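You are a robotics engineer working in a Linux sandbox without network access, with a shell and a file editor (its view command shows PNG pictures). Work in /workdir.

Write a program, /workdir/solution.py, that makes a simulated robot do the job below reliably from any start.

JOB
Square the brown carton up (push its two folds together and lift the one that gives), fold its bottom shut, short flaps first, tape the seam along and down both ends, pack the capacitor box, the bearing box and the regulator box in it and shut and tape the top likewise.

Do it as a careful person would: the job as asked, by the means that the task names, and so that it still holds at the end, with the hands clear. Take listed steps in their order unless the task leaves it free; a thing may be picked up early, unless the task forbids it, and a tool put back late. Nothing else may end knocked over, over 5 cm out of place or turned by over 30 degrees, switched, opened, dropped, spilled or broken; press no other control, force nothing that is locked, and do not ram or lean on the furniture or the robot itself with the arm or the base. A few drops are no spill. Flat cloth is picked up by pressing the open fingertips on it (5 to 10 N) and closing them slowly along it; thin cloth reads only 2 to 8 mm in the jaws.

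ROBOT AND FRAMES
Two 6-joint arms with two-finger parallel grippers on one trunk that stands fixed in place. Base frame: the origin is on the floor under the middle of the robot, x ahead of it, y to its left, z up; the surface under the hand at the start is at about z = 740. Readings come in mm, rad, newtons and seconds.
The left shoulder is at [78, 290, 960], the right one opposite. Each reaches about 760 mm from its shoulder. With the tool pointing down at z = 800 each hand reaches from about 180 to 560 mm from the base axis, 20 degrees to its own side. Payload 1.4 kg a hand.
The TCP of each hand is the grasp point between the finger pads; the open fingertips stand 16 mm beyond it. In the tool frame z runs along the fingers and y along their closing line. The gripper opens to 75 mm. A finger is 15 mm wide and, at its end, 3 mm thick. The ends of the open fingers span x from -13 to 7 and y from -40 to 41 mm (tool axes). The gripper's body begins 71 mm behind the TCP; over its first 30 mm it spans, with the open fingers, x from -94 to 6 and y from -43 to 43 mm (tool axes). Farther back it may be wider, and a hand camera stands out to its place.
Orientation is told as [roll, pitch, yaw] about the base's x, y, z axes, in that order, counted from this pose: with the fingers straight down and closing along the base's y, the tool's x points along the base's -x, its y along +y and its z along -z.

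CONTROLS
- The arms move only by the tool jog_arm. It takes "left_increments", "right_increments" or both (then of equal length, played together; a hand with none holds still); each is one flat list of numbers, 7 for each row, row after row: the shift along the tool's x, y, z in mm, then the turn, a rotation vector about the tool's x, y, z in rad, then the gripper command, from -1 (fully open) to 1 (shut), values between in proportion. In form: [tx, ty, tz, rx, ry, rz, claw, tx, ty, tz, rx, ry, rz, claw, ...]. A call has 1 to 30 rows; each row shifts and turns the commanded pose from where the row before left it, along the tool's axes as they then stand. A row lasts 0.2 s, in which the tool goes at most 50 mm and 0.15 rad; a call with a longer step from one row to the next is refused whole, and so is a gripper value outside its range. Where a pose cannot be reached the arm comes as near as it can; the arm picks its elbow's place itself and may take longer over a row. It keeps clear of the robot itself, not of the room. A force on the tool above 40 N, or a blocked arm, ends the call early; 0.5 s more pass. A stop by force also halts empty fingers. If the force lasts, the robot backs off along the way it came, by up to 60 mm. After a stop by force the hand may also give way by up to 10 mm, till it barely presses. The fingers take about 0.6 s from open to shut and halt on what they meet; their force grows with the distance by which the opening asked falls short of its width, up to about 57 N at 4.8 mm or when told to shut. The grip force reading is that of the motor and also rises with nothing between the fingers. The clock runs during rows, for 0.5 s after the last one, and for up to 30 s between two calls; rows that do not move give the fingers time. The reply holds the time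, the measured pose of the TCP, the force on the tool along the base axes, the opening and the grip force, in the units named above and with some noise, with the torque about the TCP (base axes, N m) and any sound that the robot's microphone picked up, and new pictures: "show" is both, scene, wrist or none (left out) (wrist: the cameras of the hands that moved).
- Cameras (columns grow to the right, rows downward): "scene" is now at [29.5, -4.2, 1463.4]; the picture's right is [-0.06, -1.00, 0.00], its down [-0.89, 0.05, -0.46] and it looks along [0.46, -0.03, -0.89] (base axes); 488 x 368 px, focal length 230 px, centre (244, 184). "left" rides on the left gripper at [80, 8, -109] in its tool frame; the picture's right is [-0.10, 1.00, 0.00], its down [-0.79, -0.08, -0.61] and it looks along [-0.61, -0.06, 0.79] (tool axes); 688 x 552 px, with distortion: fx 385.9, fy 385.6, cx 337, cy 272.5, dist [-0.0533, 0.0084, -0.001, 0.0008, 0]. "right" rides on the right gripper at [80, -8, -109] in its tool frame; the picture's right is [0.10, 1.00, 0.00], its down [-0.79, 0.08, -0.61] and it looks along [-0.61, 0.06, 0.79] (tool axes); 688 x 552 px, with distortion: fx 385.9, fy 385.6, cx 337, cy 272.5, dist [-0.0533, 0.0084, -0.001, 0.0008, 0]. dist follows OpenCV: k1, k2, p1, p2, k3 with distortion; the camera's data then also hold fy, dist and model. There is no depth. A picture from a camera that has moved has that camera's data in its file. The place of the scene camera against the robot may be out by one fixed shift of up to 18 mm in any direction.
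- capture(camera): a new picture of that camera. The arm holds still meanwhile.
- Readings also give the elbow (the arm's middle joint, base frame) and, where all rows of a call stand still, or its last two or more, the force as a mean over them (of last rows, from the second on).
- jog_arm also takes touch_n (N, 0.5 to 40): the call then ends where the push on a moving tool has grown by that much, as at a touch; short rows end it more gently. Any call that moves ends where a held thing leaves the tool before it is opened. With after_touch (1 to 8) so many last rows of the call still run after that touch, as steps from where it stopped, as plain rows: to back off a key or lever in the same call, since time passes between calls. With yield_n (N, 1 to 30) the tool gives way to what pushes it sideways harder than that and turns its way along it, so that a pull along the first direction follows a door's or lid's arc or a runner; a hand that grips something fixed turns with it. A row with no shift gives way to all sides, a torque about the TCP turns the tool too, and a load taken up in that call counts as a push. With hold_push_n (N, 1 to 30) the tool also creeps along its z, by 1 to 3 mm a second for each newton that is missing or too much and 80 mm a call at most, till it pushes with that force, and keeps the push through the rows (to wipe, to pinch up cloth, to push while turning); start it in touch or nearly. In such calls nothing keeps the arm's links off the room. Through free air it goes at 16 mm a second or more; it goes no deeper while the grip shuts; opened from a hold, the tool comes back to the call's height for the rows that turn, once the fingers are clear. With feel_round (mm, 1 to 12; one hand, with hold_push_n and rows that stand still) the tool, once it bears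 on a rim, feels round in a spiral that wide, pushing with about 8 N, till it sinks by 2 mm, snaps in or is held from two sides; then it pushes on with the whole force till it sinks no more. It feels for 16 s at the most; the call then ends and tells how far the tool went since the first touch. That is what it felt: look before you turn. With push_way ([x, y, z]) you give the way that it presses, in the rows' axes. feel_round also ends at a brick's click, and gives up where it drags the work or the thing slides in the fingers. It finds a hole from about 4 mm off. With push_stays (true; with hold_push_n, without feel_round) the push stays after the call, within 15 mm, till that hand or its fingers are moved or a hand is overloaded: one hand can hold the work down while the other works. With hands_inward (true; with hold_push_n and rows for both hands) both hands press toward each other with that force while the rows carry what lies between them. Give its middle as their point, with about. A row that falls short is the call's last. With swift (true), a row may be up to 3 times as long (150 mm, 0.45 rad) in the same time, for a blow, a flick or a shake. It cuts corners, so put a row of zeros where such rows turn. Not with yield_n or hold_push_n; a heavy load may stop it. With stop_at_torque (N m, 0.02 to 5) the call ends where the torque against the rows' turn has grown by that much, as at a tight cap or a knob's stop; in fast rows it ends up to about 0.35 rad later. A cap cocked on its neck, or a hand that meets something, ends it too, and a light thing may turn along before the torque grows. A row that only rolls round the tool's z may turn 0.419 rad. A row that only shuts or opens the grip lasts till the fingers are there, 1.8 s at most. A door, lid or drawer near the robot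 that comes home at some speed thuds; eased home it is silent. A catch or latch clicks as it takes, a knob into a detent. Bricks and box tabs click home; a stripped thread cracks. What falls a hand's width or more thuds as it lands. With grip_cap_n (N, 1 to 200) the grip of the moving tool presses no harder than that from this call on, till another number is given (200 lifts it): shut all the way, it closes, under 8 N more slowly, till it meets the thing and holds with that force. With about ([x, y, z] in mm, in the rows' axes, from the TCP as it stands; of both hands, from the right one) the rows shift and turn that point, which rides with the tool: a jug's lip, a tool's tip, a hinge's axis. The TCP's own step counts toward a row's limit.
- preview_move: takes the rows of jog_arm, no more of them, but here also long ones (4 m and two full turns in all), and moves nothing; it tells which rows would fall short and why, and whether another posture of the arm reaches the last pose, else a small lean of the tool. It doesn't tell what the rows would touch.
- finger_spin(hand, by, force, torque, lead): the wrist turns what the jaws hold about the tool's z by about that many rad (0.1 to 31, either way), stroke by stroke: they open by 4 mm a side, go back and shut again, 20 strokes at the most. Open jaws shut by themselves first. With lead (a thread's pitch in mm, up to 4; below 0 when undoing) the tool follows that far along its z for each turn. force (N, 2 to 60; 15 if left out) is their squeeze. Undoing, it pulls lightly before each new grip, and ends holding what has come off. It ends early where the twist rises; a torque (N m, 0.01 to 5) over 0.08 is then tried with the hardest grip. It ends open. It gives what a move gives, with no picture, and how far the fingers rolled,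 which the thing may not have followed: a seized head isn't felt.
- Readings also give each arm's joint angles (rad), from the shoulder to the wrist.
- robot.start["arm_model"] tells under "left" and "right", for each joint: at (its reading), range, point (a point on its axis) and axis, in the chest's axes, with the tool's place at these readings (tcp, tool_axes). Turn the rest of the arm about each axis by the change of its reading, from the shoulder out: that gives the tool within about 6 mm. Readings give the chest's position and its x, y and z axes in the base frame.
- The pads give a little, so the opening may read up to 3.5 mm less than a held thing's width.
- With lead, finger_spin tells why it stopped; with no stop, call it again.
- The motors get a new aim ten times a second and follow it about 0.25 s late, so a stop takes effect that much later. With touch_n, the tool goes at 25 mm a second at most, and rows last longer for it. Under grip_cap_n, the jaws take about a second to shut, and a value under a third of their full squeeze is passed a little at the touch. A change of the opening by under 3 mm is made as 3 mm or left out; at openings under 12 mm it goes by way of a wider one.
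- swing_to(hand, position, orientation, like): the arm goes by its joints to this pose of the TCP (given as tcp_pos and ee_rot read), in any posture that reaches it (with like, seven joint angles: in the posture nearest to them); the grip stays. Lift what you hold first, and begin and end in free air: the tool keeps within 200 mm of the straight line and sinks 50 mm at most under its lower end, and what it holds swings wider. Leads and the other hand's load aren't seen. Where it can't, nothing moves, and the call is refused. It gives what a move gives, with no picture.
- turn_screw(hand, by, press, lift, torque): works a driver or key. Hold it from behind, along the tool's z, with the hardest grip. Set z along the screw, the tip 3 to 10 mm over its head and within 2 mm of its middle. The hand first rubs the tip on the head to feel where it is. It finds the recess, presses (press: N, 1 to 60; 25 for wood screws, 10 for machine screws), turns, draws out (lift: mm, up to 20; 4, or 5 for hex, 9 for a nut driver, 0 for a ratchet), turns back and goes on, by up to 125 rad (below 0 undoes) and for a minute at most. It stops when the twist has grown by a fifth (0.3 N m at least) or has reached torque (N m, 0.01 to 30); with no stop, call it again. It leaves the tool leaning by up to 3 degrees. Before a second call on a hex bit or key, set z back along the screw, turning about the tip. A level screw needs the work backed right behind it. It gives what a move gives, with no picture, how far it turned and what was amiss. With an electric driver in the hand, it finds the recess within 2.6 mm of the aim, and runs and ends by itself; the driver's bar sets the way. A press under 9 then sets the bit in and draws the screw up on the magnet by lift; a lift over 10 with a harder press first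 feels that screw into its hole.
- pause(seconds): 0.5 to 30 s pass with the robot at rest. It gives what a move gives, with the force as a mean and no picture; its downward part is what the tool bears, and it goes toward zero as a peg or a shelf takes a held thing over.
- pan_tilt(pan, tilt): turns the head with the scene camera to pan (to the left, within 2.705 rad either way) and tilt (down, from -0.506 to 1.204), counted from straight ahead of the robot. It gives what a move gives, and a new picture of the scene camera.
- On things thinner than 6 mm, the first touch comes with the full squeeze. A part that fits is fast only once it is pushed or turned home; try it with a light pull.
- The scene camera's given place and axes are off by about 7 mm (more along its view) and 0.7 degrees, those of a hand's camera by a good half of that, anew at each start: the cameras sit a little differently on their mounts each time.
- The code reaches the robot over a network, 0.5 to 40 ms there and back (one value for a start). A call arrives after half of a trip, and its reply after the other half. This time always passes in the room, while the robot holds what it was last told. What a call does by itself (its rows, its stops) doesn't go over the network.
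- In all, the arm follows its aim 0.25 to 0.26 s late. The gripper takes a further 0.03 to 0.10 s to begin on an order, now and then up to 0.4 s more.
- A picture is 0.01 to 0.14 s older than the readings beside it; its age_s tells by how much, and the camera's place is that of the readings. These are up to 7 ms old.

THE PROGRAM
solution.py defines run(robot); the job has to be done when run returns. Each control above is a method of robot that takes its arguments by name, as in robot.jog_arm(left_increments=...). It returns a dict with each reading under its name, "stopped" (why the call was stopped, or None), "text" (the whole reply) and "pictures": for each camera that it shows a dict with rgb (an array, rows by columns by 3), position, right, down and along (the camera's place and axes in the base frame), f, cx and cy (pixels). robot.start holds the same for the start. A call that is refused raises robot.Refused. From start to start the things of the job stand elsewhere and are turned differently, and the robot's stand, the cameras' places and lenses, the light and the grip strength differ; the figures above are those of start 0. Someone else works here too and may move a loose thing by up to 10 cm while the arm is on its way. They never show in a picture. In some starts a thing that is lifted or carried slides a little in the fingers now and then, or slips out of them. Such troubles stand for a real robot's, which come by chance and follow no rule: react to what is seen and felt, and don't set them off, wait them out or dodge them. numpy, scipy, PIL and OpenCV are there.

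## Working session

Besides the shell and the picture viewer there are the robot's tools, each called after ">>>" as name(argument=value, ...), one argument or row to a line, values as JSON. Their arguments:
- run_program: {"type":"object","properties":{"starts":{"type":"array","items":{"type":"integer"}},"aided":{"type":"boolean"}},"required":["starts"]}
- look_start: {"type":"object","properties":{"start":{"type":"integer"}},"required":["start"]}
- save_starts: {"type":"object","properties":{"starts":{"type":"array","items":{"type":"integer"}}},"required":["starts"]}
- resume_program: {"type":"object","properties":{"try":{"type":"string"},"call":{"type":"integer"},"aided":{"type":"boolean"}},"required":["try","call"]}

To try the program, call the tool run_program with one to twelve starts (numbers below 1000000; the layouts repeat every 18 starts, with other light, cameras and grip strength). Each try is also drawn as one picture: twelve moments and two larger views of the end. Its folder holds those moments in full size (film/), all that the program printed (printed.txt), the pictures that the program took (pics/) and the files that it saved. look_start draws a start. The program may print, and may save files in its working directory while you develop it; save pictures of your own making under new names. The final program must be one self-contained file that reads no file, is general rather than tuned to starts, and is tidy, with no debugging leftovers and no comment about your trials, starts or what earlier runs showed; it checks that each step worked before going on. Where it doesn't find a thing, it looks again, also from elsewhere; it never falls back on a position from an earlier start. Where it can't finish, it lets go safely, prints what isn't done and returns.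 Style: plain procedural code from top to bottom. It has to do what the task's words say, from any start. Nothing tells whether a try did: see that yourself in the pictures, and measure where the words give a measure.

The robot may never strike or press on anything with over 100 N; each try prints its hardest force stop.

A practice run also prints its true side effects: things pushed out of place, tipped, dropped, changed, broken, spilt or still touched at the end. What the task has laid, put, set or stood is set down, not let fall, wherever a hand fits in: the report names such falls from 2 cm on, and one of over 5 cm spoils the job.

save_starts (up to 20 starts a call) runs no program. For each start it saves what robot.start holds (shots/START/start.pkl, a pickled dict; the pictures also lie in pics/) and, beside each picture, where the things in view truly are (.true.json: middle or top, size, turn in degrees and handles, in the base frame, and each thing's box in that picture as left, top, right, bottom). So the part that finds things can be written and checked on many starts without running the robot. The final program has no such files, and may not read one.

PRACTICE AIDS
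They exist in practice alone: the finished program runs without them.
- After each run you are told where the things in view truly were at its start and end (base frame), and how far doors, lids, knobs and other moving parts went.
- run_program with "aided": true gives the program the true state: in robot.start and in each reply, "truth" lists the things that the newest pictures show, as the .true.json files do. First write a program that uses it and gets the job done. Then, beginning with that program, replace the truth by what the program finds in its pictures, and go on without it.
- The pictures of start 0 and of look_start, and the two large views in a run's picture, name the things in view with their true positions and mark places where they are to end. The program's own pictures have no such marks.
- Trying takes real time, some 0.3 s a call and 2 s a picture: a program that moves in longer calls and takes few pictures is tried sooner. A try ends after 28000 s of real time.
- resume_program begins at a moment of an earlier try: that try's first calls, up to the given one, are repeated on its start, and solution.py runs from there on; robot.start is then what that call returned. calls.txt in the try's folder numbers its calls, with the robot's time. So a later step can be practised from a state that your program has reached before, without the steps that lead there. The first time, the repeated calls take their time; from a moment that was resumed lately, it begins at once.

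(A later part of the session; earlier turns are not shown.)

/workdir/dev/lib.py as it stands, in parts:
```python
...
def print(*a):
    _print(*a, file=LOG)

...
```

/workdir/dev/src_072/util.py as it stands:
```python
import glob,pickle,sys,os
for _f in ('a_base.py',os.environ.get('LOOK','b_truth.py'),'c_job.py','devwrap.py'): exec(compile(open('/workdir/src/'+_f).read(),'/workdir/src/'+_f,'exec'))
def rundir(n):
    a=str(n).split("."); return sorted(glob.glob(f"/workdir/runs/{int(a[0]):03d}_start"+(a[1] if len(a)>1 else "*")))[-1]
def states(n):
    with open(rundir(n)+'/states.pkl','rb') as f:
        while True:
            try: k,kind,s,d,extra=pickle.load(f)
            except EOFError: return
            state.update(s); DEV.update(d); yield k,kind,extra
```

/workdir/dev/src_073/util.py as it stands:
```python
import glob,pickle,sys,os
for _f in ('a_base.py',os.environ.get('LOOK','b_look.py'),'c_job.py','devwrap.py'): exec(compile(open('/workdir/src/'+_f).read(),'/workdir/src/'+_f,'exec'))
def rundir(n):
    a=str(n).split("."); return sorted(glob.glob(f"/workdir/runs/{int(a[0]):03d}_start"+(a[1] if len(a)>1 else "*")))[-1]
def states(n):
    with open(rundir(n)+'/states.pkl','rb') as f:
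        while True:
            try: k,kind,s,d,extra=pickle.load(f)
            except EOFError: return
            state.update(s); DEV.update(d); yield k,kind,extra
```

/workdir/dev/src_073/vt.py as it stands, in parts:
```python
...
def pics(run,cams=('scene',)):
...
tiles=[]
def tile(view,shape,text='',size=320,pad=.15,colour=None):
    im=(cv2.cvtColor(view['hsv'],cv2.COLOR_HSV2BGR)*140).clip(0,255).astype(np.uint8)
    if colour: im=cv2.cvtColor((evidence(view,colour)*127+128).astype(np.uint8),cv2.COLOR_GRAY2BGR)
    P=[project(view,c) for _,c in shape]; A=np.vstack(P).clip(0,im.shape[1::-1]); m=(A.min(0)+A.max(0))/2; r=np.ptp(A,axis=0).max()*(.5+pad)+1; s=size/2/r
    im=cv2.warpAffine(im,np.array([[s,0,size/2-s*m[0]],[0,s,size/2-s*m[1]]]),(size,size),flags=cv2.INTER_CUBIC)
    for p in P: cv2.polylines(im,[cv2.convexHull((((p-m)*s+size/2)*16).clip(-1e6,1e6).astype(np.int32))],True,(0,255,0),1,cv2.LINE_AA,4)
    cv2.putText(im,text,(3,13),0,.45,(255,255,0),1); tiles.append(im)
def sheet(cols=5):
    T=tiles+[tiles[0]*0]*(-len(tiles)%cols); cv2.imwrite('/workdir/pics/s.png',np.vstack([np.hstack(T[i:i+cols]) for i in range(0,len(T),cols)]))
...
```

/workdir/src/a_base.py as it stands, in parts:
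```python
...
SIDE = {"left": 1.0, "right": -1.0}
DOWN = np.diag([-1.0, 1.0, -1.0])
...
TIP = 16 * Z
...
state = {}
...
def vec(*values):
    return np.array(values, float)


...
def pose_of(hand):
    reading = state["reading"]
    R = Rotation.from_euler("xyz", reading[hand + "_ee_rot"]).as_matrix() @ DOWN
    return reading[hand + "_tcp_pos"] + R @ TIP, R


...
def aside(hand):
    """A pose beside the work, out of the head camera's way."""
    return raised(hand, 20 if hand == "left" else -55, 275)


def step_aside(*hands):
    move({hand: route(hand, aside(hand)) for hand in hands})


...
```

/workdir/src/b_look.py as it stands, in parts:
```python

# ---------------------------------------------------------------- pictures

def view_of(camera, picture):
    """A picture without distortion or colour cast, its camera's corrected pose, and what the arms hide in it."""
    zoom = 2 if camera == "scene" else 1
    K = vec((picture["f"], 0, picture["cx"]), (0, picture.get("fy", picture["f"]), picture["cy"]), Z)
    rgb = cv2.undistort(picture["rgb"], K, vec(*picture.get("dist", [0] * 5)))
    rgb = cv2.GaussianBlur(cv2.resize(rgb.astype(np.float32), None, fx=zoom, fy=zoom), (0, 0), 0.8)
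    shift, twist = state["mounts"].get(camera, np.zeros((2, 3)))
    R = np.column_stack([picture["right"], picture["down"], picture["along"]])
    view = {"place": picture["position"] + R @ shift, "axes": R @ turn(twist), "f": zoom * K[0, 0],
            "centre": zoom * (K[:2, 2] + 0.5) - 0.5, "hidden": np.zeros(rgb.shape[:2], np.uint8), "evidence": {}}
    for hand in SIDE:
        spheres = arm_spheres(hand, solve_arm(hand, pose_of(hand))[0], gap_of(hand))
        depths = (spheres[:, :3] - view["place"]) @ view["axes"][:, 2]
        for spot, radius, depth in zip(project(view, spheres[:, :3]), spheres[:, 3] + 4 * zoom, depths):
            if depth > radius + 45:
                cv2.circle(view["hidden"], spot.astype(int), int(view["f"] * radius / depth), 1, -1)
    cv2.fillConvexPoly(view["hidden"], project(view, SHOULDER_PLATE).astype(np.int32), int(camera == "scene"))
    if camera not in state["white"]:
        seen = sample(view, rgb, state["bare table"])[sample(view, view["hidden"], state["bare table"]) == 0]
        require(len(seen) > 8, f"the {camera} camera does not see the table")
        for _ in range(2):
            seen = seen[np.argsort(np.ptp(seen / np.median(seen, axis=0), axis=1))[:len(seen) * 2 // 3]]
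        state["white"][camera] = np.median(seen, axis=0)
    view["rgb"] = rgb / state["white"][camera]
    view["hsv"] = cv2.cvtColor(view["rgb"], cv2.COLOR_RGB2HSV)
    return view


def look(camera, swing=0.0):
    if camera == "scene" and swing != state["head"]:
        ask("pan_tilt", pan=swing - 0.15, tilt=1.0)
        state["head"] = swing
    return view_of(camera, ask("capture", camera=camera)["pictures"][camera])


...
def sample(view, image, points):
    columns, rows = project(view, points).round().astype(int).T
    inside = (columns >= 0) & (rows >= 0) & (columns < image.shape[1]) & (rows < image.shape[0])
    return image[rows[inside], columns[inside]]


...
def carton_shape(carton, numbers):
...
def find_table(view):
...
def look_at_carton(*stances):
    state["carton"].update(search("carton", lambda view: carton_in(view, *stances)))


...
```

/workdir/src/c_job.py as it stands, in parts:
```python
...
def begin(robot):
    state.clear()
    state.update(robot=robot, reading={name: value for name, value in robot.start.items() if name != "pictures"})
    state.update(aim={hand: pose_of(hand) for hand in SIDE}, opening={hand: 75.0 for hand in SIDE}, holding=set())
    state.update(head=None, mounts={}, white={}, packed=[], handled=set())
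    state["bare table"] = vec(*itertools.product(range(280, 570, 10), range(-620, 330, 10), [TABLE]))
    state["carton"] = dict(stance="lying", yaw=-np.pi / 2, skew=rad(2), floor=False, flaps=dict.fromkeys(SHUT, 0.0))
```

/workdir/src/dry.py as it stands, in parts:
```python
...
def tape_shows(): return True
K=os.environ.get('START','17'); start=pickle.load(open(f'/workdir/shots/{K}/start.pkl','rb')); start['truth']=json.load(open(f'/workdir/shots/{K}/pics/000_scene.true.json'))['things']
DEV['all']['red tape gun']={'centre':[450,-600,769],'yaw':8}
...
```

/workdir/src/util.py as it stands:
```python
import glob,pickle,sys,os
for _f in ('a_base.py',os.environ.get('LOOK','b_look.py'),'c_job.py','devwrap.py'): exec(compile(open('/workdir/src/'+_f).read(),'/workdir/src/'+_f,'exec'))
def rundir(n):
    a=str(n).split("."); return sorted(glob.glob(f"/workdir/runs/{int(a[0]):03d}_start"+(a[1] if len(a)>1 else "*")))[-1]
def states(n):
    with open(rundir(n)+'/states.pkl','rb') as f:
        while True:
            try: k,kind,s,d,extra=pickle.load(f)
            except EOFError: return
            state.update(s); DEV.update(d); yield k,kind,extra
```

>>> run_program(
  starts=[36,37,38,39,40,41],
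  aided=true,
)

```text
start 36: the program ran to its end; ended at 188 s after 112 calls; force stops 0; side effects: spares front bottom is still touched; picture: runs/074_start36/film.png
truly, at the start (base frame, mm): brown carton middle [332.0, -89.0, 742.0], turned -85.0 degrees; capacitor box middle [369.0, 84.0, 758.0], turned -72.0 degrees; brown carton inside top [288.0, -93.0, 818.0], turned -85.0 degrees; bearing box middle [536.0, 183.0, 754.0], turned 44.0 degrees; regulator box middle [416.0, 187.0, 762.0], turned 102.0 degrees; brown carton back wall middle [346.0, -238.0, 751.0], turned to 178.0 degrees (shut 90.0, open 0.0); brown carton back top flap middle [434.0, -230.0, 751.0], turned to 0.0 degrees (shut 90.0, open 0.0); brown carton back bottom flap middle [257.0, -246.0, 751.0], turned to 0.0 degrees (shut 90.0, open 0.0); brown carton left wall middle [329.0, -54.0, 748.0], turned to 2.0 degrees (shut 90.0, open 0.0); brown carton front top flap middle [421.0, -81.0, 742.0], turned to 0.0 degrees (shut 90.0, open 0.0); brown carton front bottom flap middle [244.0, -97.0, 742.0], turned to 0.0 degrees (shut 90.0, open 0.0); brown carton left top flap middle [414.0, -46.0, 748.0], turned to 0.0 degrees (shut 90.0, open 0.0); brown carton left bottom flap middle [245.0, -62.0, 748.0], turned to 0.0 degrees (shut 90.0, open 0.0); red tape gun middle [426.0, -434.0, 769.0], turned 14.0 degrees; carton leaflet middle [723.0, -225.0, 873.0], turned -96.0 degrees
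truly, at the end (base frame, mm): brown carton middle [278.0, -23.0, 867.0], turned -88.0 degrees; capacitor box middle [380.0, 320.0, 758.0], turned 3.0 degrees; brown carton inside top [354.0, -21.0, 911.0], turned -88.0 degrees; bearing box middle [280.0, 391.0, 754.0], turned 4.0 degrees; regulator box middle [278.0, 279.0, 762.0], turned -177.0 degrees; brown carton right bottom flap middle [352.0, -160.0, 952.0], turned to -0.1 degrees (shut 90.0, open 0.0); brown carton front bottom flap middle [280.0, -23.0, 955.0], turned to 3.1 degrees (shut 90.0, open 0.0); brown carton left bottom flap middle [348.0, 63.0, 951.0], turned to 0.0 degrees (shut 90.0, open 0.0); brown carton right wall middle [353.0, -160.0, 867.0], turned to 68.7 degrees (shut 90.0, open 0.0); brown carton left wall middle [348.0, 63.0, 866.0], turned to 68.7 degrees (shut 90.0, open 0.0); brown carton back bottom flap middle [422.0, -73.0, 955.0], turned to 0.4 degrees (shut 90.0, open 0.0); brown carton back wall middle [423.0, -73.0, 867.0], turned to 111.3 degrees (shut 90.0, open 0.0); brown carton left top flap middle [348.0, 63.0, 782.0], turned to 0.9 degrees (shut 90.0, open 0.0); brown carton front top flap middle [278.0, -23.0, 778.0], turned to 0.6 degrees (shut 90.0, open 0.0); brown carton right top flap middle [352.0, -160.0, 782.0], turned to 0.0 degrees (shut 90.0, open 0.0); brown carton back top flap middle [422.0, -73.0, 778.0], turned to 1.0 degrees (shut 90.0, open 0.0)
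truly, parts that move: brown carton back wall turns from 90 (shut) to 0 (open) degrees: 178 at the start, 45 to 178 on the way, 111.3 at the end; brown carton back top flap turns from 90 (shut) to 0 (open) degrees: 0 at the start, 0 to 4.1 on the way, 1 at the end; brown carton back bottom flap turns from 90 (shut) to 0 (open) degrees: 0 at the start, -5.7 to 7.5 on the way, 0.4 at the end; brown carton left wall turns from 90 (shut) to 0 (open) degrees: 2 at the start, 2 to 135 on the way, 68.7 at the end; brown carton front top flap turns from 90 (shut) to 0 (open) degrees: 0 at the start, 0 to 1.4 on the way, 0.6 at the end; brown carton front bottom flap turns from 90 (shut) to 0 (open) degrees: 0 at the start, 0 to 3.2 on the way, 3.1 at the end; brown carton left top flap turns from 90 (shut) to 0 (open) degrees: 0 at the start, 0 to 0.9 on the way, 0.9 at the end; brown carton left bottom flap turns from 90 (shut) to 0 (open) degrees: 0 at the start, 0 to 0 on the way, 0 at the end

start 37: the program ran to its end; ended at 203 s after 126 calls; force stops 0; side effects: spares front bottom is still touched; picture: runs/074_start37/film.png
truly, at the start (base frame, mm): brown carton middle [445.0, -152.0, 742.0], turned -88.0 degrees; capacitor box middle [353.0, 257.0, 758.0], turned 151.0 degrees; brown carton inside top [401.0, -153.0, 818.0], turned -88.0 degrees; bearing box middle [486.0, 185.0, 754.0], turned -122.0 degrees; regulator box middle [378.0, 42.0, 762.0], turned 155.0 degrees; brown carton front bottom flap middle [356.0, -155.0, 742.0], turned to 0.0 degrees (shut 90.0, open 0.0); brown carton left bottom flap middle [359.0, -119.0, 748.0], turned to 0.0 degrees (shut 90.0, open 0.0); brown carton back bottom flap middle [361.0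, -304.0, 751.0], turned to 0.0 degrees (shut 90.0, open 0.0); brown carton left wall middle [444.0, -116.0, 748.0], turned to 2.0 degrees (shut 90.0, open 0.0); brown carton back wall middle [450.0, -301.0, 751.0], turned to 178.0 degrees (shut 90.0, open 0.0); brown carton front top flap middle [534.0, -149.0, 742.0], turned to 0.0 degrees (shut 90.0, open 0.0); brown carton left top flap middle [529.0, -114.0, 748.0], turned to 0.0 degrees (shut 90.0, open 0.0); brown carton back top flap middle [539.0, -298.0, 751.0], turned to 0.0 degrees (shut 90.0, open 0.0); red tape gun middle [467.0, -522.0, 769.0], turned 9.0 degrees
truly, at the end (base frame, mm): brown carton middle [293.0, -27.0, 867.0], turned -89.0 degrees; capacitor box middle [283.0, 283.0, 758.0], turned 178.0 degrees; brown carton inside top [370.0, -26.0, 912.0], turned -89.0 degrees; bearing box middle [277.0, 394.0, 754.0], turned -1.0 degrees; regulator box middle [375.0, 346.0, 762.0], turned 179.0 degrees; brown carton front bottom flap middle [291.0, -26.0, 956.0], turned to -3.4 degrees (shut 90.0, open 0.0); brown carton right bottom flap middle [367.0, -162.0, 953.0], turned to 0.0 degrees (shut 90.0, open 0.0); brown carton left bottom flap middle [366.0, 61.0, 951.0], turned to 0.0 degrees (shut 90.0, open 0.0); brown carton right wall middle [367.0, -163.0, 868.0], turned to 70.8 degrees (shut 90.0, open 0.0); brown carton left wall middle [366.0, 61.0, 866.0], turned to 70.8 degrees (shut 90.0, open 0.0); brown carton back bottom flap middle [439.0, -74.0, 956.0], turned to 1.2 degrees (shut 90.0, open 0.0); brown carton back wall middle [439.0, -75.0, 867.0], turned to 109.2 degrees (shut 90.0, open 0.0); brown carton right top flap middle [366.0, -164.0, 783.0], turned to -0.0 degrees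 (shut 90.0, open 0.0); brown carton front top flap middle [293.0, -28.0, 779.0], turned to 0.3 degrees (shut 90.0, open 0.0); brown carton left top flap middle [366.0, 59.0, 782.0], turned to 1.2 degrees (shut 90.0, open 0.0); brown carton back top flap middle [439.0, -76.0, 779.0], turned to -0.4 degrees (shut 90.0, open 0.0)
truly, parts that move: brown carton front bottom flap turns from 90 (shut) to 0 (open) degrees: 0 at the start, -3.4 to 0.3 on the way, -3.4 at the end; brown carton left bottom flap turns from 90 (shut) to 0 (open) degrees: 0 at the start, 0 to 0 on the way, 0 at the end; brown carton back bottom flap turns from 90 (shut) to 0 (open) degrees: 0 at the start, -5.8 to 2.7 on the way, 1.2 at the end; brown carton left wall turns from 90 (shut) to 0 (open) degrees: 2 at the start, 2 to 135 on the way, 70.8 at the end; brown carton back wall turns from 90 (shut) to 0 (open) degrees: 178 at the start, 45 to 178 on the way, 109.2 at the end; brown carton front top flap turns from 90 (shut) to 0 (open) degrees: 0 at the start, 0 to 1.4 on the way, 0.3 at the end; brown carton left top flap turns from 90 (shut) to 0 (open) degrees: 0 at the start, 0 to 3.4 on the way, 1.2 at the end; brown carton back top flap turns from 90 (shut) to 0 (open) degrees: 0 at the start, -0.8 to 0 on the way, -0.4 at the end

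start 38: the program ran to its end; ended at 187 s after 112 calls; force stops 0; side effects: spares front bottom is still touched; picture: runs/074_start38/film.png
truly, at the start (base frame, mm): brown carton middle [472.0, -201.0, 742.0], turned -88.0 degrees; capacitor box middle [511.0, -22.0, 758.0], turned 82.0 degrees; brown carton inside top [428.0, -202.0, 818.0], turned -88.0 degrees; bearing box middle [266.0, 55.0, 754.0], turned 83.0 degrees; regulator box middle [365.0, -45.0, 762.0], turned -175.0 degrees; brown carton front bottom flap middle [384.0, -203.0, 742.0], turned to 0.0 degrees (shut 90.0, open 0.0); brown carton left bottom flap middle [386.0, -168.0, 748.0], turned to 0.0 degrees (shut 90.0, open 0.0); brown carton back bottom flap middle [388.0, -353.0, 751.0], turned to 0.0 degrees (shut 90.0, open 0.0); brown carton left wall middle [471.0, -166.0, 748.0], turned to 2.0 degrees (shut 90.0, open 0.0); brown carton back wall middle [476.0, -351.0, 751.0], turned to 178.0 degrees (shut 90.0, open 0.0); brown carton left top flap middle [556.0, -163.0, 748.0], turned to 0.0 degrees (shut 90.0, open 0.0); brown carton front top flap middle [561.0, -198.0, 742.0], turned to 0.0 degrees (shut 90.0, open 0.0); brown carton back top flap middle [565.0, -348.0, 751.0], turned to 0.0 degrees (shut 90.0, open 0.0); red tape gun middle [414.0, -621.0, 769.0], turned 24.0 degrees
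truly, at the end (base frame, mm): brown carton middle [295.0, -31.0, 867.0], turned -90.0 degrees; capacitor box middle [364.0, 352.0, 758.0], turned -3.0 degrees; brown carton inside top [371.0, -30.0, 913.0], turned -90.0 degrees; bearing box middle [278.0, 286.0, 754.0], turned 177.0 degrees; regulator box middle [441.0, 285.0, 762.0], turned 177.0 degrees; brown carton right bottom flap middle [366.0, -167.0, 954.0], turned to 0.1 degrees (shut 90.0, open 0.0); brown carton front bottom flap middle [292.0, -30.0, 956.0], turned to -3.1 degrees (shut 90.0, open 0.0); brown carton left bottom flap middle [367.0, 57.0, 952.0], turned to 0.0 degrees (shut 90.0, open 0.0); brown carton right wall middle [368.0, -168.0, 869.0], turned to 70.2 degrees (shut 90.0, open 0.0); brown carton left wall middle [368.0, 56.0, 868.0], turned to 70.2 degrees (shut 90.0, open 0.0); brown carton back bottom flap middle [438.0, -80.0, 958.0], turned to 0.9 degrees (shut 90.0, open 0.0); brown carton back wall middle [440.0, -81.0, 869.0], turned to 109.8 degrees (shut 90.0, open 0.0); brown carton front top flap middle [296.0, -31.0, 778.0], turned to 0.0 degrees (shut 90.0, open 0.0); brown carton left top flap middle [369.0, 55.0, 783.0], turned to 1.3 degrees (shut 90.0, open 0.0); brown carton back top flap middle [441.0, -81.0, 781.0], turned to 1.2 degrees (shut 90.0, open 0.0); carton leaflet middle [745.0, -143.0, 873.0], turned -100.0 degrees
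truly, parts that move: brown carton front bottom flap turns from 90 (shut) to 0 (open) degrees: 0 at the start, -3.2 to 1.5 on the way, -3.1 at the end; brown carton left bottom flap turns from 90 (shut) to 0 (open) degrees: 0 at the start, 0 to 0 on the way, 0 at the end; brown carton back bottom flap turns from 90 (shut) to 0 (open) degrees: 0 at the start, -5.2 to 6.5 on the way, 0.9 at the end; brown carton left wall turns from 90 (shut) to 0 (open) degrees: 2 at the start, 2 to 135 on the way, 70.2 at the end; brown carton back wall turns from 90 (shut) to 0 (open) degrees: 178 at the start, 45 to 178 on the way, 109.8 at the end; brown carton left top flap turns from 90 (shut) to 0 (open) degrees: 0 at the start, 0 to 3.8 on the way, 1.3 at the end; brown carton front top flap turns from 90 (shut) to 0 (open) degrees: 0 at the start, 0 to 1.3 on the way, 0 at the end; brown carton back top flap turns from 90 (shut) to 0 (open) degrees: 0 at the start, -1.1 to 1.9 on the way, 1.2 at the end

start 39: the program ran to its end; ended at 190 s after 113 calls; force stops 0; side effects: spares front bottom is still touched; picture: runs/074_start39/film.png
truly, at the start (base frame, mm): brown carton middle [525.0, -205.0, 742.0], turned -103.0 degrees; capacitor box middle [516.0, -5.0, 758.0], turned 11.0 degrees; brown carton inside top [482.0, -195.0, 818.0], turned -103.0 degrees; bearing box middle [303.0, -87.0, 754.0], turned 14.0 degrees; regulator box middle [454.0, 195.0, 762.0], turned -26.0 degrees; brown carton front bottom flap middle [439.0, -185.0, 742.0], turned to 0.0 degrees (shut 90.0, open 0.0); brown carton left bottom flap middle [451.0, -152.0, 748.0], turned to 0.0 degrees (shut 90.0, open 0.0); brown carton back bottom flap middle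 [405.0, -331.0, 751.0], turned to 0.0 degrees (shut 90.0, open 0.0); brown carton right bottom flap middle [400.0, -366.0, 744.0], turned to -0.0 degrees (shut 90.0, open 0.0); brown carton left wall middle [533.0, -171.0, 748.0], turned to 2.0 degrees (shut 90.0, open 0.0); brown carton back wall middle [491.0, -351.0, 751.0], turned to 178.0 degrees (shut 90.0, open 0.0); brown carton left top flap middle [616.0, -191.0, 748.0], turned to 0.0 degrees (shut 90.0, open 0.0); brown carton front top flap middle [612.0, -226.0, 742.0], turned to 0.0 degrees (shut 90.0, open 0.0); brown carton back top flap middle [578.0, -372.0, 751.0], turned to 0.0 degrees (shut 90.0, open 0.0)
truly, at the end (base frame, mm): brown carton middle [282.0, -22.0, 867.0], turned -90.0 degrees; capacitor box middle [397.0, 351.0, 758.0], turned 2.0 degrees; brown carton inside top [359.0, -21.0, 912.0], turned -90.0 degrees; bearing box middle [471.0, 278.0, 754.0], turned 1.0 degrees; regulator box middle [319.0, 280.0, 762.0], turned 1.0 degrees; brown carton right bottom flap middle [356.0, -156.0, 953.0], turned to 0.1 degrees (shut 90.0, open 0.0); brown carton front bottom flap middle [283.0, -21.0, 956.0], turned to 1.2 degrees (shut 90.0, open 0.0); brown carton left bottom flap middle [355.0, 68.0, 951.0], turned to 0.0 degrees (shut 90.0, open 0.0); brown carton right wall middle [356.0, -157.0, 868.0], turned to 71.9 degrees (shut 90.0, open 0.0); brown carton left wall middle [355.0, 67.0, 866.0], turned to 71.9 degrees (shut 90.0, open 0.0); brown carton back bottom flap middle [428.0, -67.0, 956.0], turned to 1.1 degrees (shut 90.0, open 0.0); brown carton back wall middle [429.0, -67.0, 867.0], turned to 108.1 degrees (shut 90.0, open 0.0); brown carton right top flap middle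 [356.0, -157.0, 783.0], turned to -0.0 degrees (shut 90.0, open 0.0); brown carton front top flap middle [282.0, -23.0, 778.0], turned to 0.5 degrees (shut 90.0, open 0.0); brown carton left top flap middle [355.0, 66.0, 781.0], turned to 0.6 degrees (shut 90.0, open 0.0); brown carton back top flap middle [428.0, -68.0, 778.0], turned to 1.1 degrees (shut 90.0, open 0.0)
truly, parts that move: brown carton front bottom flap turns from 90 (shut) to 0 (open) degrees: 0 at the start, -0.2 to 1.2 on the way, 1.2 at the end; brown carton left bottom flap turns from 90 (shut) to 0 (open) degrees: 0 at the start, 0 to 0 on the way, 0 at the end; brown carton back bottom flap turns from 90 (shut) to 0 (open) degrees: 0 at the start, -4.9 to 5.7 on the way, 1.1 at the end; brown carton right bottom flap turns from 90 (shut) to 0 (open) degrees: -0 at the start, -0 to 0.1 on the way, 0.1 at the end; brown carton left wall turns from 90 (shut) to 0 (open) degrees: 2 at the start, 2 to 135 on the way, 71.9 at the end; brown carton back wall turns from 90 (shut) to 0 (open) degrees: 178 at the start, 45 to 178 on the way, 108.1 at the end; brown carton left top flap turns from 90 (shut) to 0 (open) degrees: 0 at the start, 0 to 0.7 on the way, 0.6 at the end; brown carton front top flap turns from 90 (shut) to 0 (open) degrees: 0 at the start, 0 to 1.3 on the way, 0.5 at the end

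start 40: the program ran to its end; ended at 196 s after 120 calls; force stops 0; side effects: spares front bottom is still touched; picture: runs/074_start40/film.png
truly, at the start (base frame, mm): brown carton middle [440.0, -175.0, 742.0], turned -90.0 degrees; capacitor box middle [302.0, -25.0, 758.0], turned -4.0 degrees; brown carton inside top [395.0, -175.0, 818.0], turned -90.0 degrees; bearing box middle [430.0, 42.0, 754.0], turned 141.0 degrees; regulator box middle [361.0, 126.0, 762.0], turned -96.0 degrees; brown carton front bottom flap middle [351.0, -175.0, 742.0], turned to 0.0 degrees (shut 90.0, open 0.0); brown carton left bottom flap middle [355.0, -140.0, 748.0], turned to 0.0 degrees (shut 90.0, open 0.0); brown carton back bottom flap middle [351.0, -325.0, 751.0], turned to 0.0 degrees (shut 90.0, open 0.0); brown carton left wall middle [440.0, -140.0, 748.0], turned to 2.0 degrees (shut 90.0, open 0.0); brown carton back wall middle [440.0, -325.0, 751.0], turned to 178.0 degrees (shut 90.0, open 0.0); brown carton left top flap middle [525.0, -140.0, 748.0], turned to 0.0 degrees (shut 90.0, open 0.0); brown carton front top flap middle [529.0, -175.0, 742.0], turned to 0.0 degrees (shut 90.0, open 0.0); brown carton back top flap middle [529.0, -325.0, 751.0], turned to 0.0 degrees (shut 90.0, open 0.0)
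truly, at the end (base frame, mm): brown carton middle [277.0, -15.0, 868.0], turned -90.0 degrees; capacitor box middle [487.0, 273.0, 758.0], turned 2.0 degrees; brown carton inside top [354.0, -15.0, 912.0], turned -90.0 degrees; bearing box middle [395.0, 337.0, 754.0], turned -177.0 degrees; regulator box middle [310.0, 276.0, 762.0], turned 2.0 degrees; brown carton right bottom flap middle [348.0, -156.0, 954.0], turned to -0.0 degrees (shut 90.0, open 0.0); brown carton front bottom flap middle [281.0, -14.0, 956.0], turned to 4.5 degrees (shut 90.0, open 0.0); brown carton left bottom flap middle [349.0, 67.0, 951.0], turned to 0.0 degrees (shut 90.0, open 0.0); brown carton right wall middle [348.0, -157.0, 869.0], turned to 66.4 degrees (shut 90.0, open 0.0); brown carton left wall middle [349.0, 67.0, 866.0], turned to 66.4 degrees (shut 90.0, open 0.0); brown carton back bottom flap middle [418.0, -74.0, 956.0], turned to 1.2 degrees (shut 90.0, open 0.0); brown carton back wall middle [419.0, -75.0, 868.0], turned to 113.6 degrees (shut 90.0, open 0.0); brown carton right top flap middle [347.0, -158.0, 784.0], turned to -0.0 degrees (shut 90.0, open 0.0); brown carton front top flap middle [277.0, -16.0, 779.0], turned to 0.6 degrees (shut 90.0, open 0.0); brown carton left top flap middle [348.0, 66.0, 781.0], turned to -0.0 degrees (shut 90.0, open 0.0); brown carton back top flap middle [418.0, -76.0, 779.0], turned to 1.2 degrees (shut 90.0, open 0.0)
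truly, parts that move: brown carton front bottom flap turns from 90 (shut) to 0 (open) degrees: 0 at the start, 0 to 4.5 on the way, 4.5 at the end; brown carton left bottom flap turns from 90 (shut) to 0 (open) degrees: 0 at the start, 0 to 0 on the way, 0 at the end; brown carton back bottom flap turns from 90 (shut) to 0 (open) degrees: 0 at the start, -5.6 to 4.3 on the way, 1.2 at the end; brown carton left wall turns from 90 (shut) to 0 (open) degrees: 2 at the start, 2 to 135 on the way, 66.4 at the end; brown carton back wall turns from 90 (shut) to 0 (open) degrees: 178 at the start, 45 to 178 on the way, 113.6 at the end; brown carton left top flap turns from 90 (shut) to 0 (open) degrees: 0 at the start, 0 to 0 on the way, -0 at the end; brown carton front top flap turns from 90 (shut) to 0 (open) degrees: 0 at the start, 0 to 1.4 on the way, 0.6 at the end; brown carton back top flap turns from 90 (shut) to 0 (open) degrees: 0 at the start, 0 to 1.2 on the way, 1.2 at the end

start 41: the program ran to its end; ended at 189 s after 119 calls; force stops 0; side effects: spares front bottom is still touched; picture: runs/074_start41/film.png
truly, at the start (base frame, mm): brown carton middle [459.0, -12.0, 742.0], turned -102.0 degrees; capacitor box middle [323.0, 314.0, 758.0], turned -18.0 degrees; brown carton inside top [415.0, -3.0, 818.0], turned -102.0 degrees; bearing box middle [310.0, 151.0, 754.0], turned 96.0 degrees; regulator box middle [514.0, 247.0, 762.0], turned 131.0 degrees; brown carton back bottom flap middle [342.0, -141.0, 751.0], turned to 0.0 degrees (shut 90.0, open 0.0); brown carton front bottom flap middle [372.0, 5.0, 742.0], turned to 0.0 degrees (shut 90.0, open 0.0); brown carton left bottom flap middle [383.0, 39.0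, 748.0], turned to 0.0 degrees (shut 90.0, open 0.0); brown carton back wall middle [429.0, -159.0, 751.0], turned to 178.0 degrees (shut 90.0, open 0.0); brown carton left wall middle [466.0, 22.0, 748.0], turned to 2.0 degrees (shut 90.0, open 0.0); brown carton back top flap middle [516.0, -177.0, 751.0], turned to 0.0 degrees (shut 90.0, open 0.0); brown carton front top flap middle [546.0, -30.0, 742.0], turned to 0.0 degrees (shut 90.0, open 0.0); brown carton left top flap middle [549.0, 5.0, 748.0], turned to 0.0 degrees (shut 90.0, open 0.0)
truly, at the end (base frame, mm): brown carton middle [281.0, -17.0, 866.0], turned -89.0 degrees; capacitor box middle [323.0, 314.0, 758.0], turned -18.0 degrees; brown carton inside top [358.0, -16.0, 911.0], turned -89.0 degrees; bearing box middle [390.0, 389.0, 754.0], turned -178.0 degrees; regulator box middle [284.0, 407.0, 762.0], turned -178.0 degrees; brown carton right bottom flap middle [354.0, -155.0, 951.0], turned to -0.0 degrees (shut 90.0, open 0.0); brown carton front bottom flap middle [283.0, -17.0, 955.0], turned to 3.2 degrees (shut 90.0, open 0.0); brown carton left bottom flap middle [352.0, 68.0, 951.0], turned to 0.0 degrees (shut 90.0, open 0.0); brown carton right wall middle [354.0, -155.0, 866.0], turned to 68.3 degrees (shut 90.0, open 0.0); brown carton left wall middle [352.0, 68.0, 866.0], turned to 68.3 degrees (shut 90.0, open 0.0); brown carton back bottom flap middle [424.0, -70.0, 955.0], turned to 0.8 degrees (shut 90.0, open 0.0); brown carton back wall middle [425.0, -70.0, 866.0], turned to 111.7 degrees (shut 90.0, open 0.0); brown carton front top flap middle [281.0, -17.0, 778.0], turned to 0.5 degrees (shut 90.0, open 0.0); brown carton left top flap middle [352.0, 68.0, 782.0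], turned to 0.0 degrees (shut 90.0, open 0.0); brown carton right top flap middle [354.0, -155.0, 782.0], turned to -0.0 degrees (shut 90.0, open 0.0); brown carton back top flap middle [424.0, -70.0, 778.0], turned to 1.4 degrees (shut 90.0, open 0.0)
truly, parts that move: brown carton back bottom flap turns from 90 (shut) to 0 (open) degrees: 0 at the start, -6.7 to 0.8 on the way, 0.8 at the end; brown carton front bottom flap turns from 90 (shut) to 0 (open) degrees: 0 at the start, 0 to 3.2 on the way, 3.2 at the end; brown carton left bottom flap turns from 90 (shut) to 0 (open) degrees: 0 at the start, 0 to 0 on the way, 0 at the end; brown carton back wall turns from 90 (shut) to 0 (open) degrees: 178 at the start, 45.6 to 178 on the way, 111.7 at the end; brown carton left wall turns from 90 (shut) to 0 (open) degrees: 2 at the start, 2 to 134.4 on the way, 68.3 at the end; brown carton back top flap turns from 90 (shut) to 0 (open) degrees: 0 at the start, 0 to 1.4 on the way, 1.4 at the end; brown carton front top flap turns from 90 (shut) to 0 (open) degrees: 0 at the start, 0 to 1.4 on the way, 0.5 at the end; brown carton left top flap turns from 90 (shut) to 0 (open) degrees: 0 at the start, 0 to 0 on the way, 0 at the end
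```

```bash
cd /workdir/src; ../l 074 | grep -A30 'fold the short' | grep -E 'offset|!!|####' | cut -c1-150 | head -24; cat > /tmp/a.py <<'E'
exec(open('/workdir/src/vt.py').read())
for r in (36,37,38):
  n=0
  for k,c,p in pics(f'74.{r}',('right',)):
    view=view_of(c,p); carton=state['carton']
    shape = carton_shape(carton, (*carton["at"][:2], carton["yaw"], carton["skew"]))
    tile(view,shape,f'{r} {k}',size=400); tile(view,shape,'',size=400,colour='card'); break
sheet(3)
E
python3 /tmp/a.py
```

```text
 78 offset right [-4 10 -19] [-11 1 -8] -0.93 [357 -55]
 78 !! the carton was moved | w=68 bf=2 [357 -55 868] yaw -89
 95 offset right [-3 9 -21] [-12 2 -7] -0.93 [354 -52]
 95 !! the carton was moved | w=70 bf=2 [354 -52 868] yaw -88
 112 offset right [-3 10 -19] [-11 1 -7] -0.94 [350 -48]
 112 !! the carton was moved | w=69 bf=3 [350 -48 867] yaw -88
require:297 < carton_offset:615 < fold_short_flap:951 < fold_short_flaps:982 < attempt:1424 RuntimeError('the carton was moved')
#### 074_start37
 35 !! the regulator box was missed | w=2 [448 -226 746] yaw -88
 92 offset right [-11 11 -12] [-9 8 7] -0.87 [368 -52]
 92 !! the carton was moved | w=71 bf=-3 [368 -52 868] yaw -90
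 109 offset right [-12 12 -12] [-9 8 7] -0.87 [367 -52]
 109 !! the carton was moved | w=71 bf=-3 [367 -52 868] yaw -89
 126 offset right [-12 12 -12] [-9 9 7] -0.86 [366 -51]
 126 !! the carton was moved | w=71 bf=-3 [366 -51 867] yaw -89
require:297 < carton_offset:615 < fold_short_flap:951 < fold_short_flaps:982 < attempt:1424 RuntimeError('the carton was moved')
#### 074_start38
 78 offset right [-7 15 -15] [-10 4 -1] -0.97 [365 -60]
 78 !! the carton was moved | w=70 bf=-3 [365 -60 868] yaw -90
 95 offset right [-8 15 -14] [-9 4 -1] -0.96 [366 -58]
 95 !! the carton was moved | w=70 bf=-3 [366 -58 868] yaw -90
 112 offset right [-7 14 -17] [-11 4 -1] -0.97 [368 -56]
 112 !! the carton was moved | w=70 bf=-3 [368 -56 868] yaw -90
require:297 < carton_offset:615 < fold_short_flap:951 < fold_short_flaps:982 < attempt:1424 RuntimeError('the carton was moved')
```

View /workdir/pics/s.png

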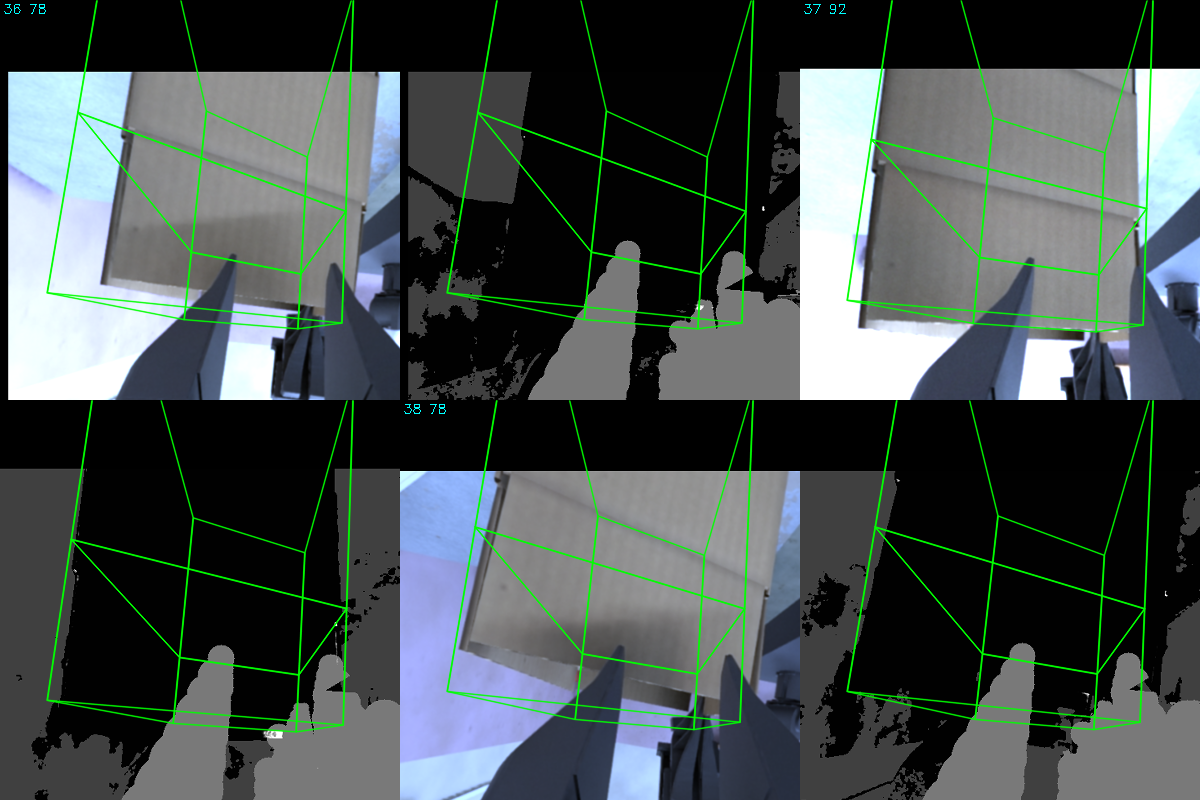

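```bash
cd /workdir/src; ./sub b_look.py <<'E'
def survey():
    step_aside("left", "right")
===>
def survey():
    find_table(look("scene"))
    for hand in SIDE:
        look(hand)
    step_aside("left", "right")
E
ls ../shots | tr '\n' ' '; cat > /tmp/a.py <<'E'
exec(open('/workdir/src/vt.py').read())
class Rb: pass
for s in sorted(map(int,os.listdir('/workdir/shots')))[:20]:
    r=Rb(); r.start=pickle.load(open(f'/workdir/shots/{s}/start.pkl','rb')); begin(r); P=r.start['pictures']
    find_table(view_of('scene',P['scene']))
    for h in SIDE:
        v=view_of(h,P[h]); n=(sample(v,v['hidden'],state['bare table'])==0).sum()
        im=cv2.resize((v['rgb'][:,:,::-1]*140).clip(0,255).astype(np.uint8),(160,128)); cv2.putText(im,f'{s} {n}',(3,13),0,.45,(255,255,0),1); tiles.append(im)
sheet(8)
E
python3 /tmp/a.py
```

```text
0 1 10 11 12 13 14 15 16 17 2 3 4 5 6 7 8 9 Traceback (most recent call last):
  File "/tmp/a.py", line 7, in <module>
    v=view_of(h,P[h]); n=(sample(v,v['hidden'],state['bare table'])==0).sum()
  File "/workdir/src/b_look.py", line 24, in view_of
    require(len(seen) > 8, f"the {camera} camera does not see the table")
    ~~~~~~~^^^^^^^^^^^^^^^^^^^^^^^^^^^^^^^^^^^^^^^^^^^^^^^^^^^^^^^^^^^^^^
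  File "/workdir/src/a_base.py", line 297, in require
    raise RuntimeError(failure)
RuntimeError: the right camera does not see the table
```

```bash
cd /workdir/src; cat > /tmp/a.py <<'E'
exec(open('/workdir/src/vt.py').read())
class Rb: pass
r=Rb(); r.start=pickle.load(open(f'/workdir/shots/0/start.pkl','rb')); begin(r); P=r.start['pictures']
state['bare table']=vec(*[(x,y,740) for x in range(270,570,10) for y in range(-650,330,10) if not -450<y<110])
for h in SIDE:
    p,R=pose_of(h); q,Q=aside(h); M=Q@R.T; pic=dict(P[h],position=q+M@(P[h]['position']-p),**{k:M@P[h][k] for k in('right','down','along')})
    state['reading'][h+'_tcp_pos']=q-Q@TIP; state['reading'][h+'_ee_rot']=Rotation.from_matrix(Q@DOWN).as_euler('xyz')
    v=view_of(h,pic); print(h,(sample(v,v['hidden'],state['bare table'])==0).sum(),pic['position'],pic['along'])
E
python3 /tmp/a.py
```

```text
left 395 [ 208.9  362.7 1095.1] [ 0.8  0.2 -0.6]
right 608 [ 145.9 -436.9 1095.5] [ 0.5 -0.6 -0.6]
```

```bash
cd /workdir/src; ./sub b_look.py <<'E'
    find_table(look("scene"))
    for hand in SIDE:
        look(hand)
    step_aside("left", "right")
===>
    step_aside("left", "right")
=====
    find_table(look("scene"))
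    look_at_carton()
===>
    find_table(look("scene"))

    # A camera's first picture sets its white, so it has to show the bare table.
    for hand in SIDE:
        look(hand)
    look_at_carton()
E
NODRY=1 ./mk
```

```text
(no output)
```

>>> run_program(
  starts=[38,40],
  aided=true,
)

```text
start 38: the program ran to its end; ended at 783 s after 529 calls; force stops 0; side effects: none; picture: runs/075_start38/film.png
truly, at the start (base frame, mm): brown carton middle [472.0, -201.0, 742.0], turned -88.0 degrees; capacitor box middle [511.0, -22.0, 758.0], turned 82.0 degrees; brown carton inside top [428.0, -202.0, 818.0], turned -88.0 degrees; bearing box middle [266.0, 55.0, 754.0], turned 83.0 degrees; regulator box middle [365.0, -45.0, 762.0], turned -175.0 degrees; brown carton front bottom flap middle [384.0, -203.0, 742.0], turned to 0.0 degrees (shut 90.0, open 0.0); brown carton left bottom flap middle [386.0, -168.0, 748.0], turned to 0.0 degrees (shut 90.0, open 0.0); brown carton back bottom flap middle [388.0, -353.0, 751.0], turned to 0.0 degrees (shut 90.0, open 0.0); brown carton left wall middle [471.0, -166.0, 748.0], turned to 2.0 degrees (shut 90.0, open 0.0); brown carton back wall middle [476.0, -351.0, 751.0], turned to 178.0 degrees (shut 90.0, open 0.0); brown carton left top flap middle [556.0, -163.0, 748.0], turned to 0.0 degrees (shut 90.0, open 0.0); brown carton front top flap middle [561.0, -198.0, 742.0], turned to 0.0 degrees (shut 90.0, open 0.0); brown carton back top flap middle [565.0, -348.0, 751.0], turned to 0.0 degrees (shut 90.0, open 0.0); red tape gun middle [414.0, -621.0, 769.0], turned 24.0 degrees
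truly, at the end (base frame, mm): brown carton middle [446.0, -9.0, 792.0], turned -87.0 degrees; capacitor box middle [423.0, -2.0, 764.0], turned -83.0 degrees; regulator box middle [372.0, -11.0, 768.0], turned 97.0 degrees; red tape gun middle [537.0, -438.0, 789.0], turned 162.0 degrees; carton leaflet middle [745.0, -143.0, 873.0], turned -100.0 degrees; brown carton left wall middle [364.0, 96.0, 792.0], turned to 87.4 degrees (shut 90.0, open 0.0); brown carton left top flap middle [367.0, 58.0, 837.0], turned to 93.1 degrees (shut 90.0, open 0.0); brown carton left bottom flap middle [367.0, 58.0, 746.0], turned to 89.8 degrees (shut 90.0, open 0.0); brown carton back top flap middle [292.0, -23.0, 881.0], turned to -1.2 degrees (shut 90.0, open 0.0); brown carton right top flap middle [372.0, -90.0, 836.0], turned to 94.9 degrees (shut 90.0, open 0.0); brown carton front top flap middle [446.0, -9.0, 881.0], turned to 0.3 degrees (shut 90.0, open 0.0)
truly, parts that move: brown carton front bottom flap turns from 90 (shut) to 0 (open) degrees: 0 at the start, -6.9 to 90.4 on the way, 90.1 at the end; brown carton left bottom flap turns from 90 (shut) to 0 (open) degrees: 0 at the start, 0 to 172 on the way, 89.8 at the end; brown carton back bottom flap turns from 90 (shut) to 0 (open) degrees: 0 at the start, -4.5 to 90.4 on the way, 90.2 at the end; brown carton left wall turns from 90 (shut) to 0 (open) degrees: 2 at the start, 2 to 135 on the way, 87.4 at the end; brown carton back wall turns from 90 (shut) to 0 (open) degrees: 178 at the start, 45 to 178 on the way, 92.6 at the end; brown carton left top flap turns from 90 (shut) to 0 (open) degrees: 0 at the start, 0 to 172 on the way, 93.1 at the end; brown carton front top flap turns from 90 (shut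) to 0 (open) degrees: 0 at the start, -3.9 to 6.1 on the way, 0.3 at the end; brown carton back top flap turns from 90 (shut) to 0 (open) degrees: 0 at the start, -5.4 to 2.3 on the way, -1.2 at the end

start 40: the program ran to its end; ended at 961 s after 643 calls; force stops 0; side effects: regulator box was let fall 2 cm into its place; picture: runs/075_start40/film.png
truly, at the start (base frame, mm): brown carton middle [440.0, -175.0, 742.0], turned -90.0 degrees; capacitor box middle [302.0, -25.0, 758.0], turned -4.0 degrees; brown carton inside top [395.0, -175.0, 818.0], turned -90.0 degrees; bearing box middle [430.0, 42.0, 754.0], turned 141.0 degrees; regulator box middle [361.0, 126.0, 762.0], turned -96.0 degrees; brown carton front bottom flap middle [351.0, -175.0, 742.0], turned to 0.0 degrees (shut 90.0, open 0.0); brown carton left bottom flap middle [355.0, -140.0, 748.0], turned to 0.0 degrees (shut 90.0, open 0.0); brown carton back bottom flap middle [351.0, -325.0, 751.0], turned to 0.0 degrees (shut 90.0, open 0.0); brown carton left wall middle [440.0, -140.0, 748.0], turned to 2.0 degrees (shut 90.0, open 0.0); brown carton back wall middle [440.0, -325.0, 751.0], turned to 178.0 degrees (shut 90.0, open 0.0); brown carton left top flap middle [525.0, -140.0, 748.0], turned to 0.0 degrees (shut 90.0, open 0.0); brown carton front top flap middle [529.0, -175.0, 742.0], turned to 0.0 degrees (shut 90.0, open 0.0); brown carton back top flap middle [529.0, -325.0, 751.0], turned to 0.0 degrees (shut 90.0, open 0.0)
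truly, at the end (base frame, mm): brown carton middle [433.0, 1.0, 793.0], turned -89.0 degrees; capacitor box middle [408.0, 4.0, 763.0], turned -89.0 degrees; regulator box middle [363.0, 7.0, 768.0], turned -93.0 degrees; red tape gun middle [377.0, -534.0, 769.0], turned 32.0 degrees; brown carton left wall middle [355.0, 109.0, 792.0], turned to 87.4 degrees (shut 90.0, open 0.0); brown carton left top flap middle [357.0, 71.0, 836.0], turned to 94.4 degrees (shut 90.0, open 0.0); brown carton back top flap middle [281.0, -8.0, 881.0], turned to 1.3 degrees (shut 90.0, open 0.0); brown carton front top flap middle [433.0, 1.0, 881.0], turned to 0.3 degrees (shut 90.0, open 0.0); brown carton right top flap middle [359.0, -114.0, 877.0], turned to 1.4 degrees (shut 90.0, open 0.0); brown carton back wall middle [280.0, -8.0, 792.0], turned to 92.6 degrees (shut 90.0, open 0.0)
truly, parts that move: brown carton front bottom flap turns from 90 (shut) to 0 (open) degrees: 0 at the start, -1.4 to 90.3 on the way, 90 at the end; brown carton left bottom flap turns from 90 (shut) to 0 (open) degrees: 0 at the start, 0 to 172 on the way, 89.8 at the end; brown carton back bottom flap turns from 90 (shut) to 0 (open) degrees: 0 at the start, -5.7 to 90.4 on the way, 90 at the end; brown carton left wall turns from 90 (shut) to 0 (open) degrees: 2 at the start, 2 to 135 on the way, 87.4 at the end; brown carton back wall turns from 90 (shut) to 0 (open) degrees: 178 at the start, 45 to 178 on the way, 92.6 at the end; brown carton left top flap turns from 90 (shut) to 0 (open) degrees: 0 at the start, 0 to 172 on the way, 94.4 at the end; brown carton front top flap turns from 90 (shut) to 0 (open) degrees: 0 at the start, -4.2 to 5.2 on the way, 0.3 at the end; brown carton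 back top flap turns from 90 (shut) to 0 (open) degrees: 0 at the start, -1.1 to 9.7 on the way, 1.3 at the end
```

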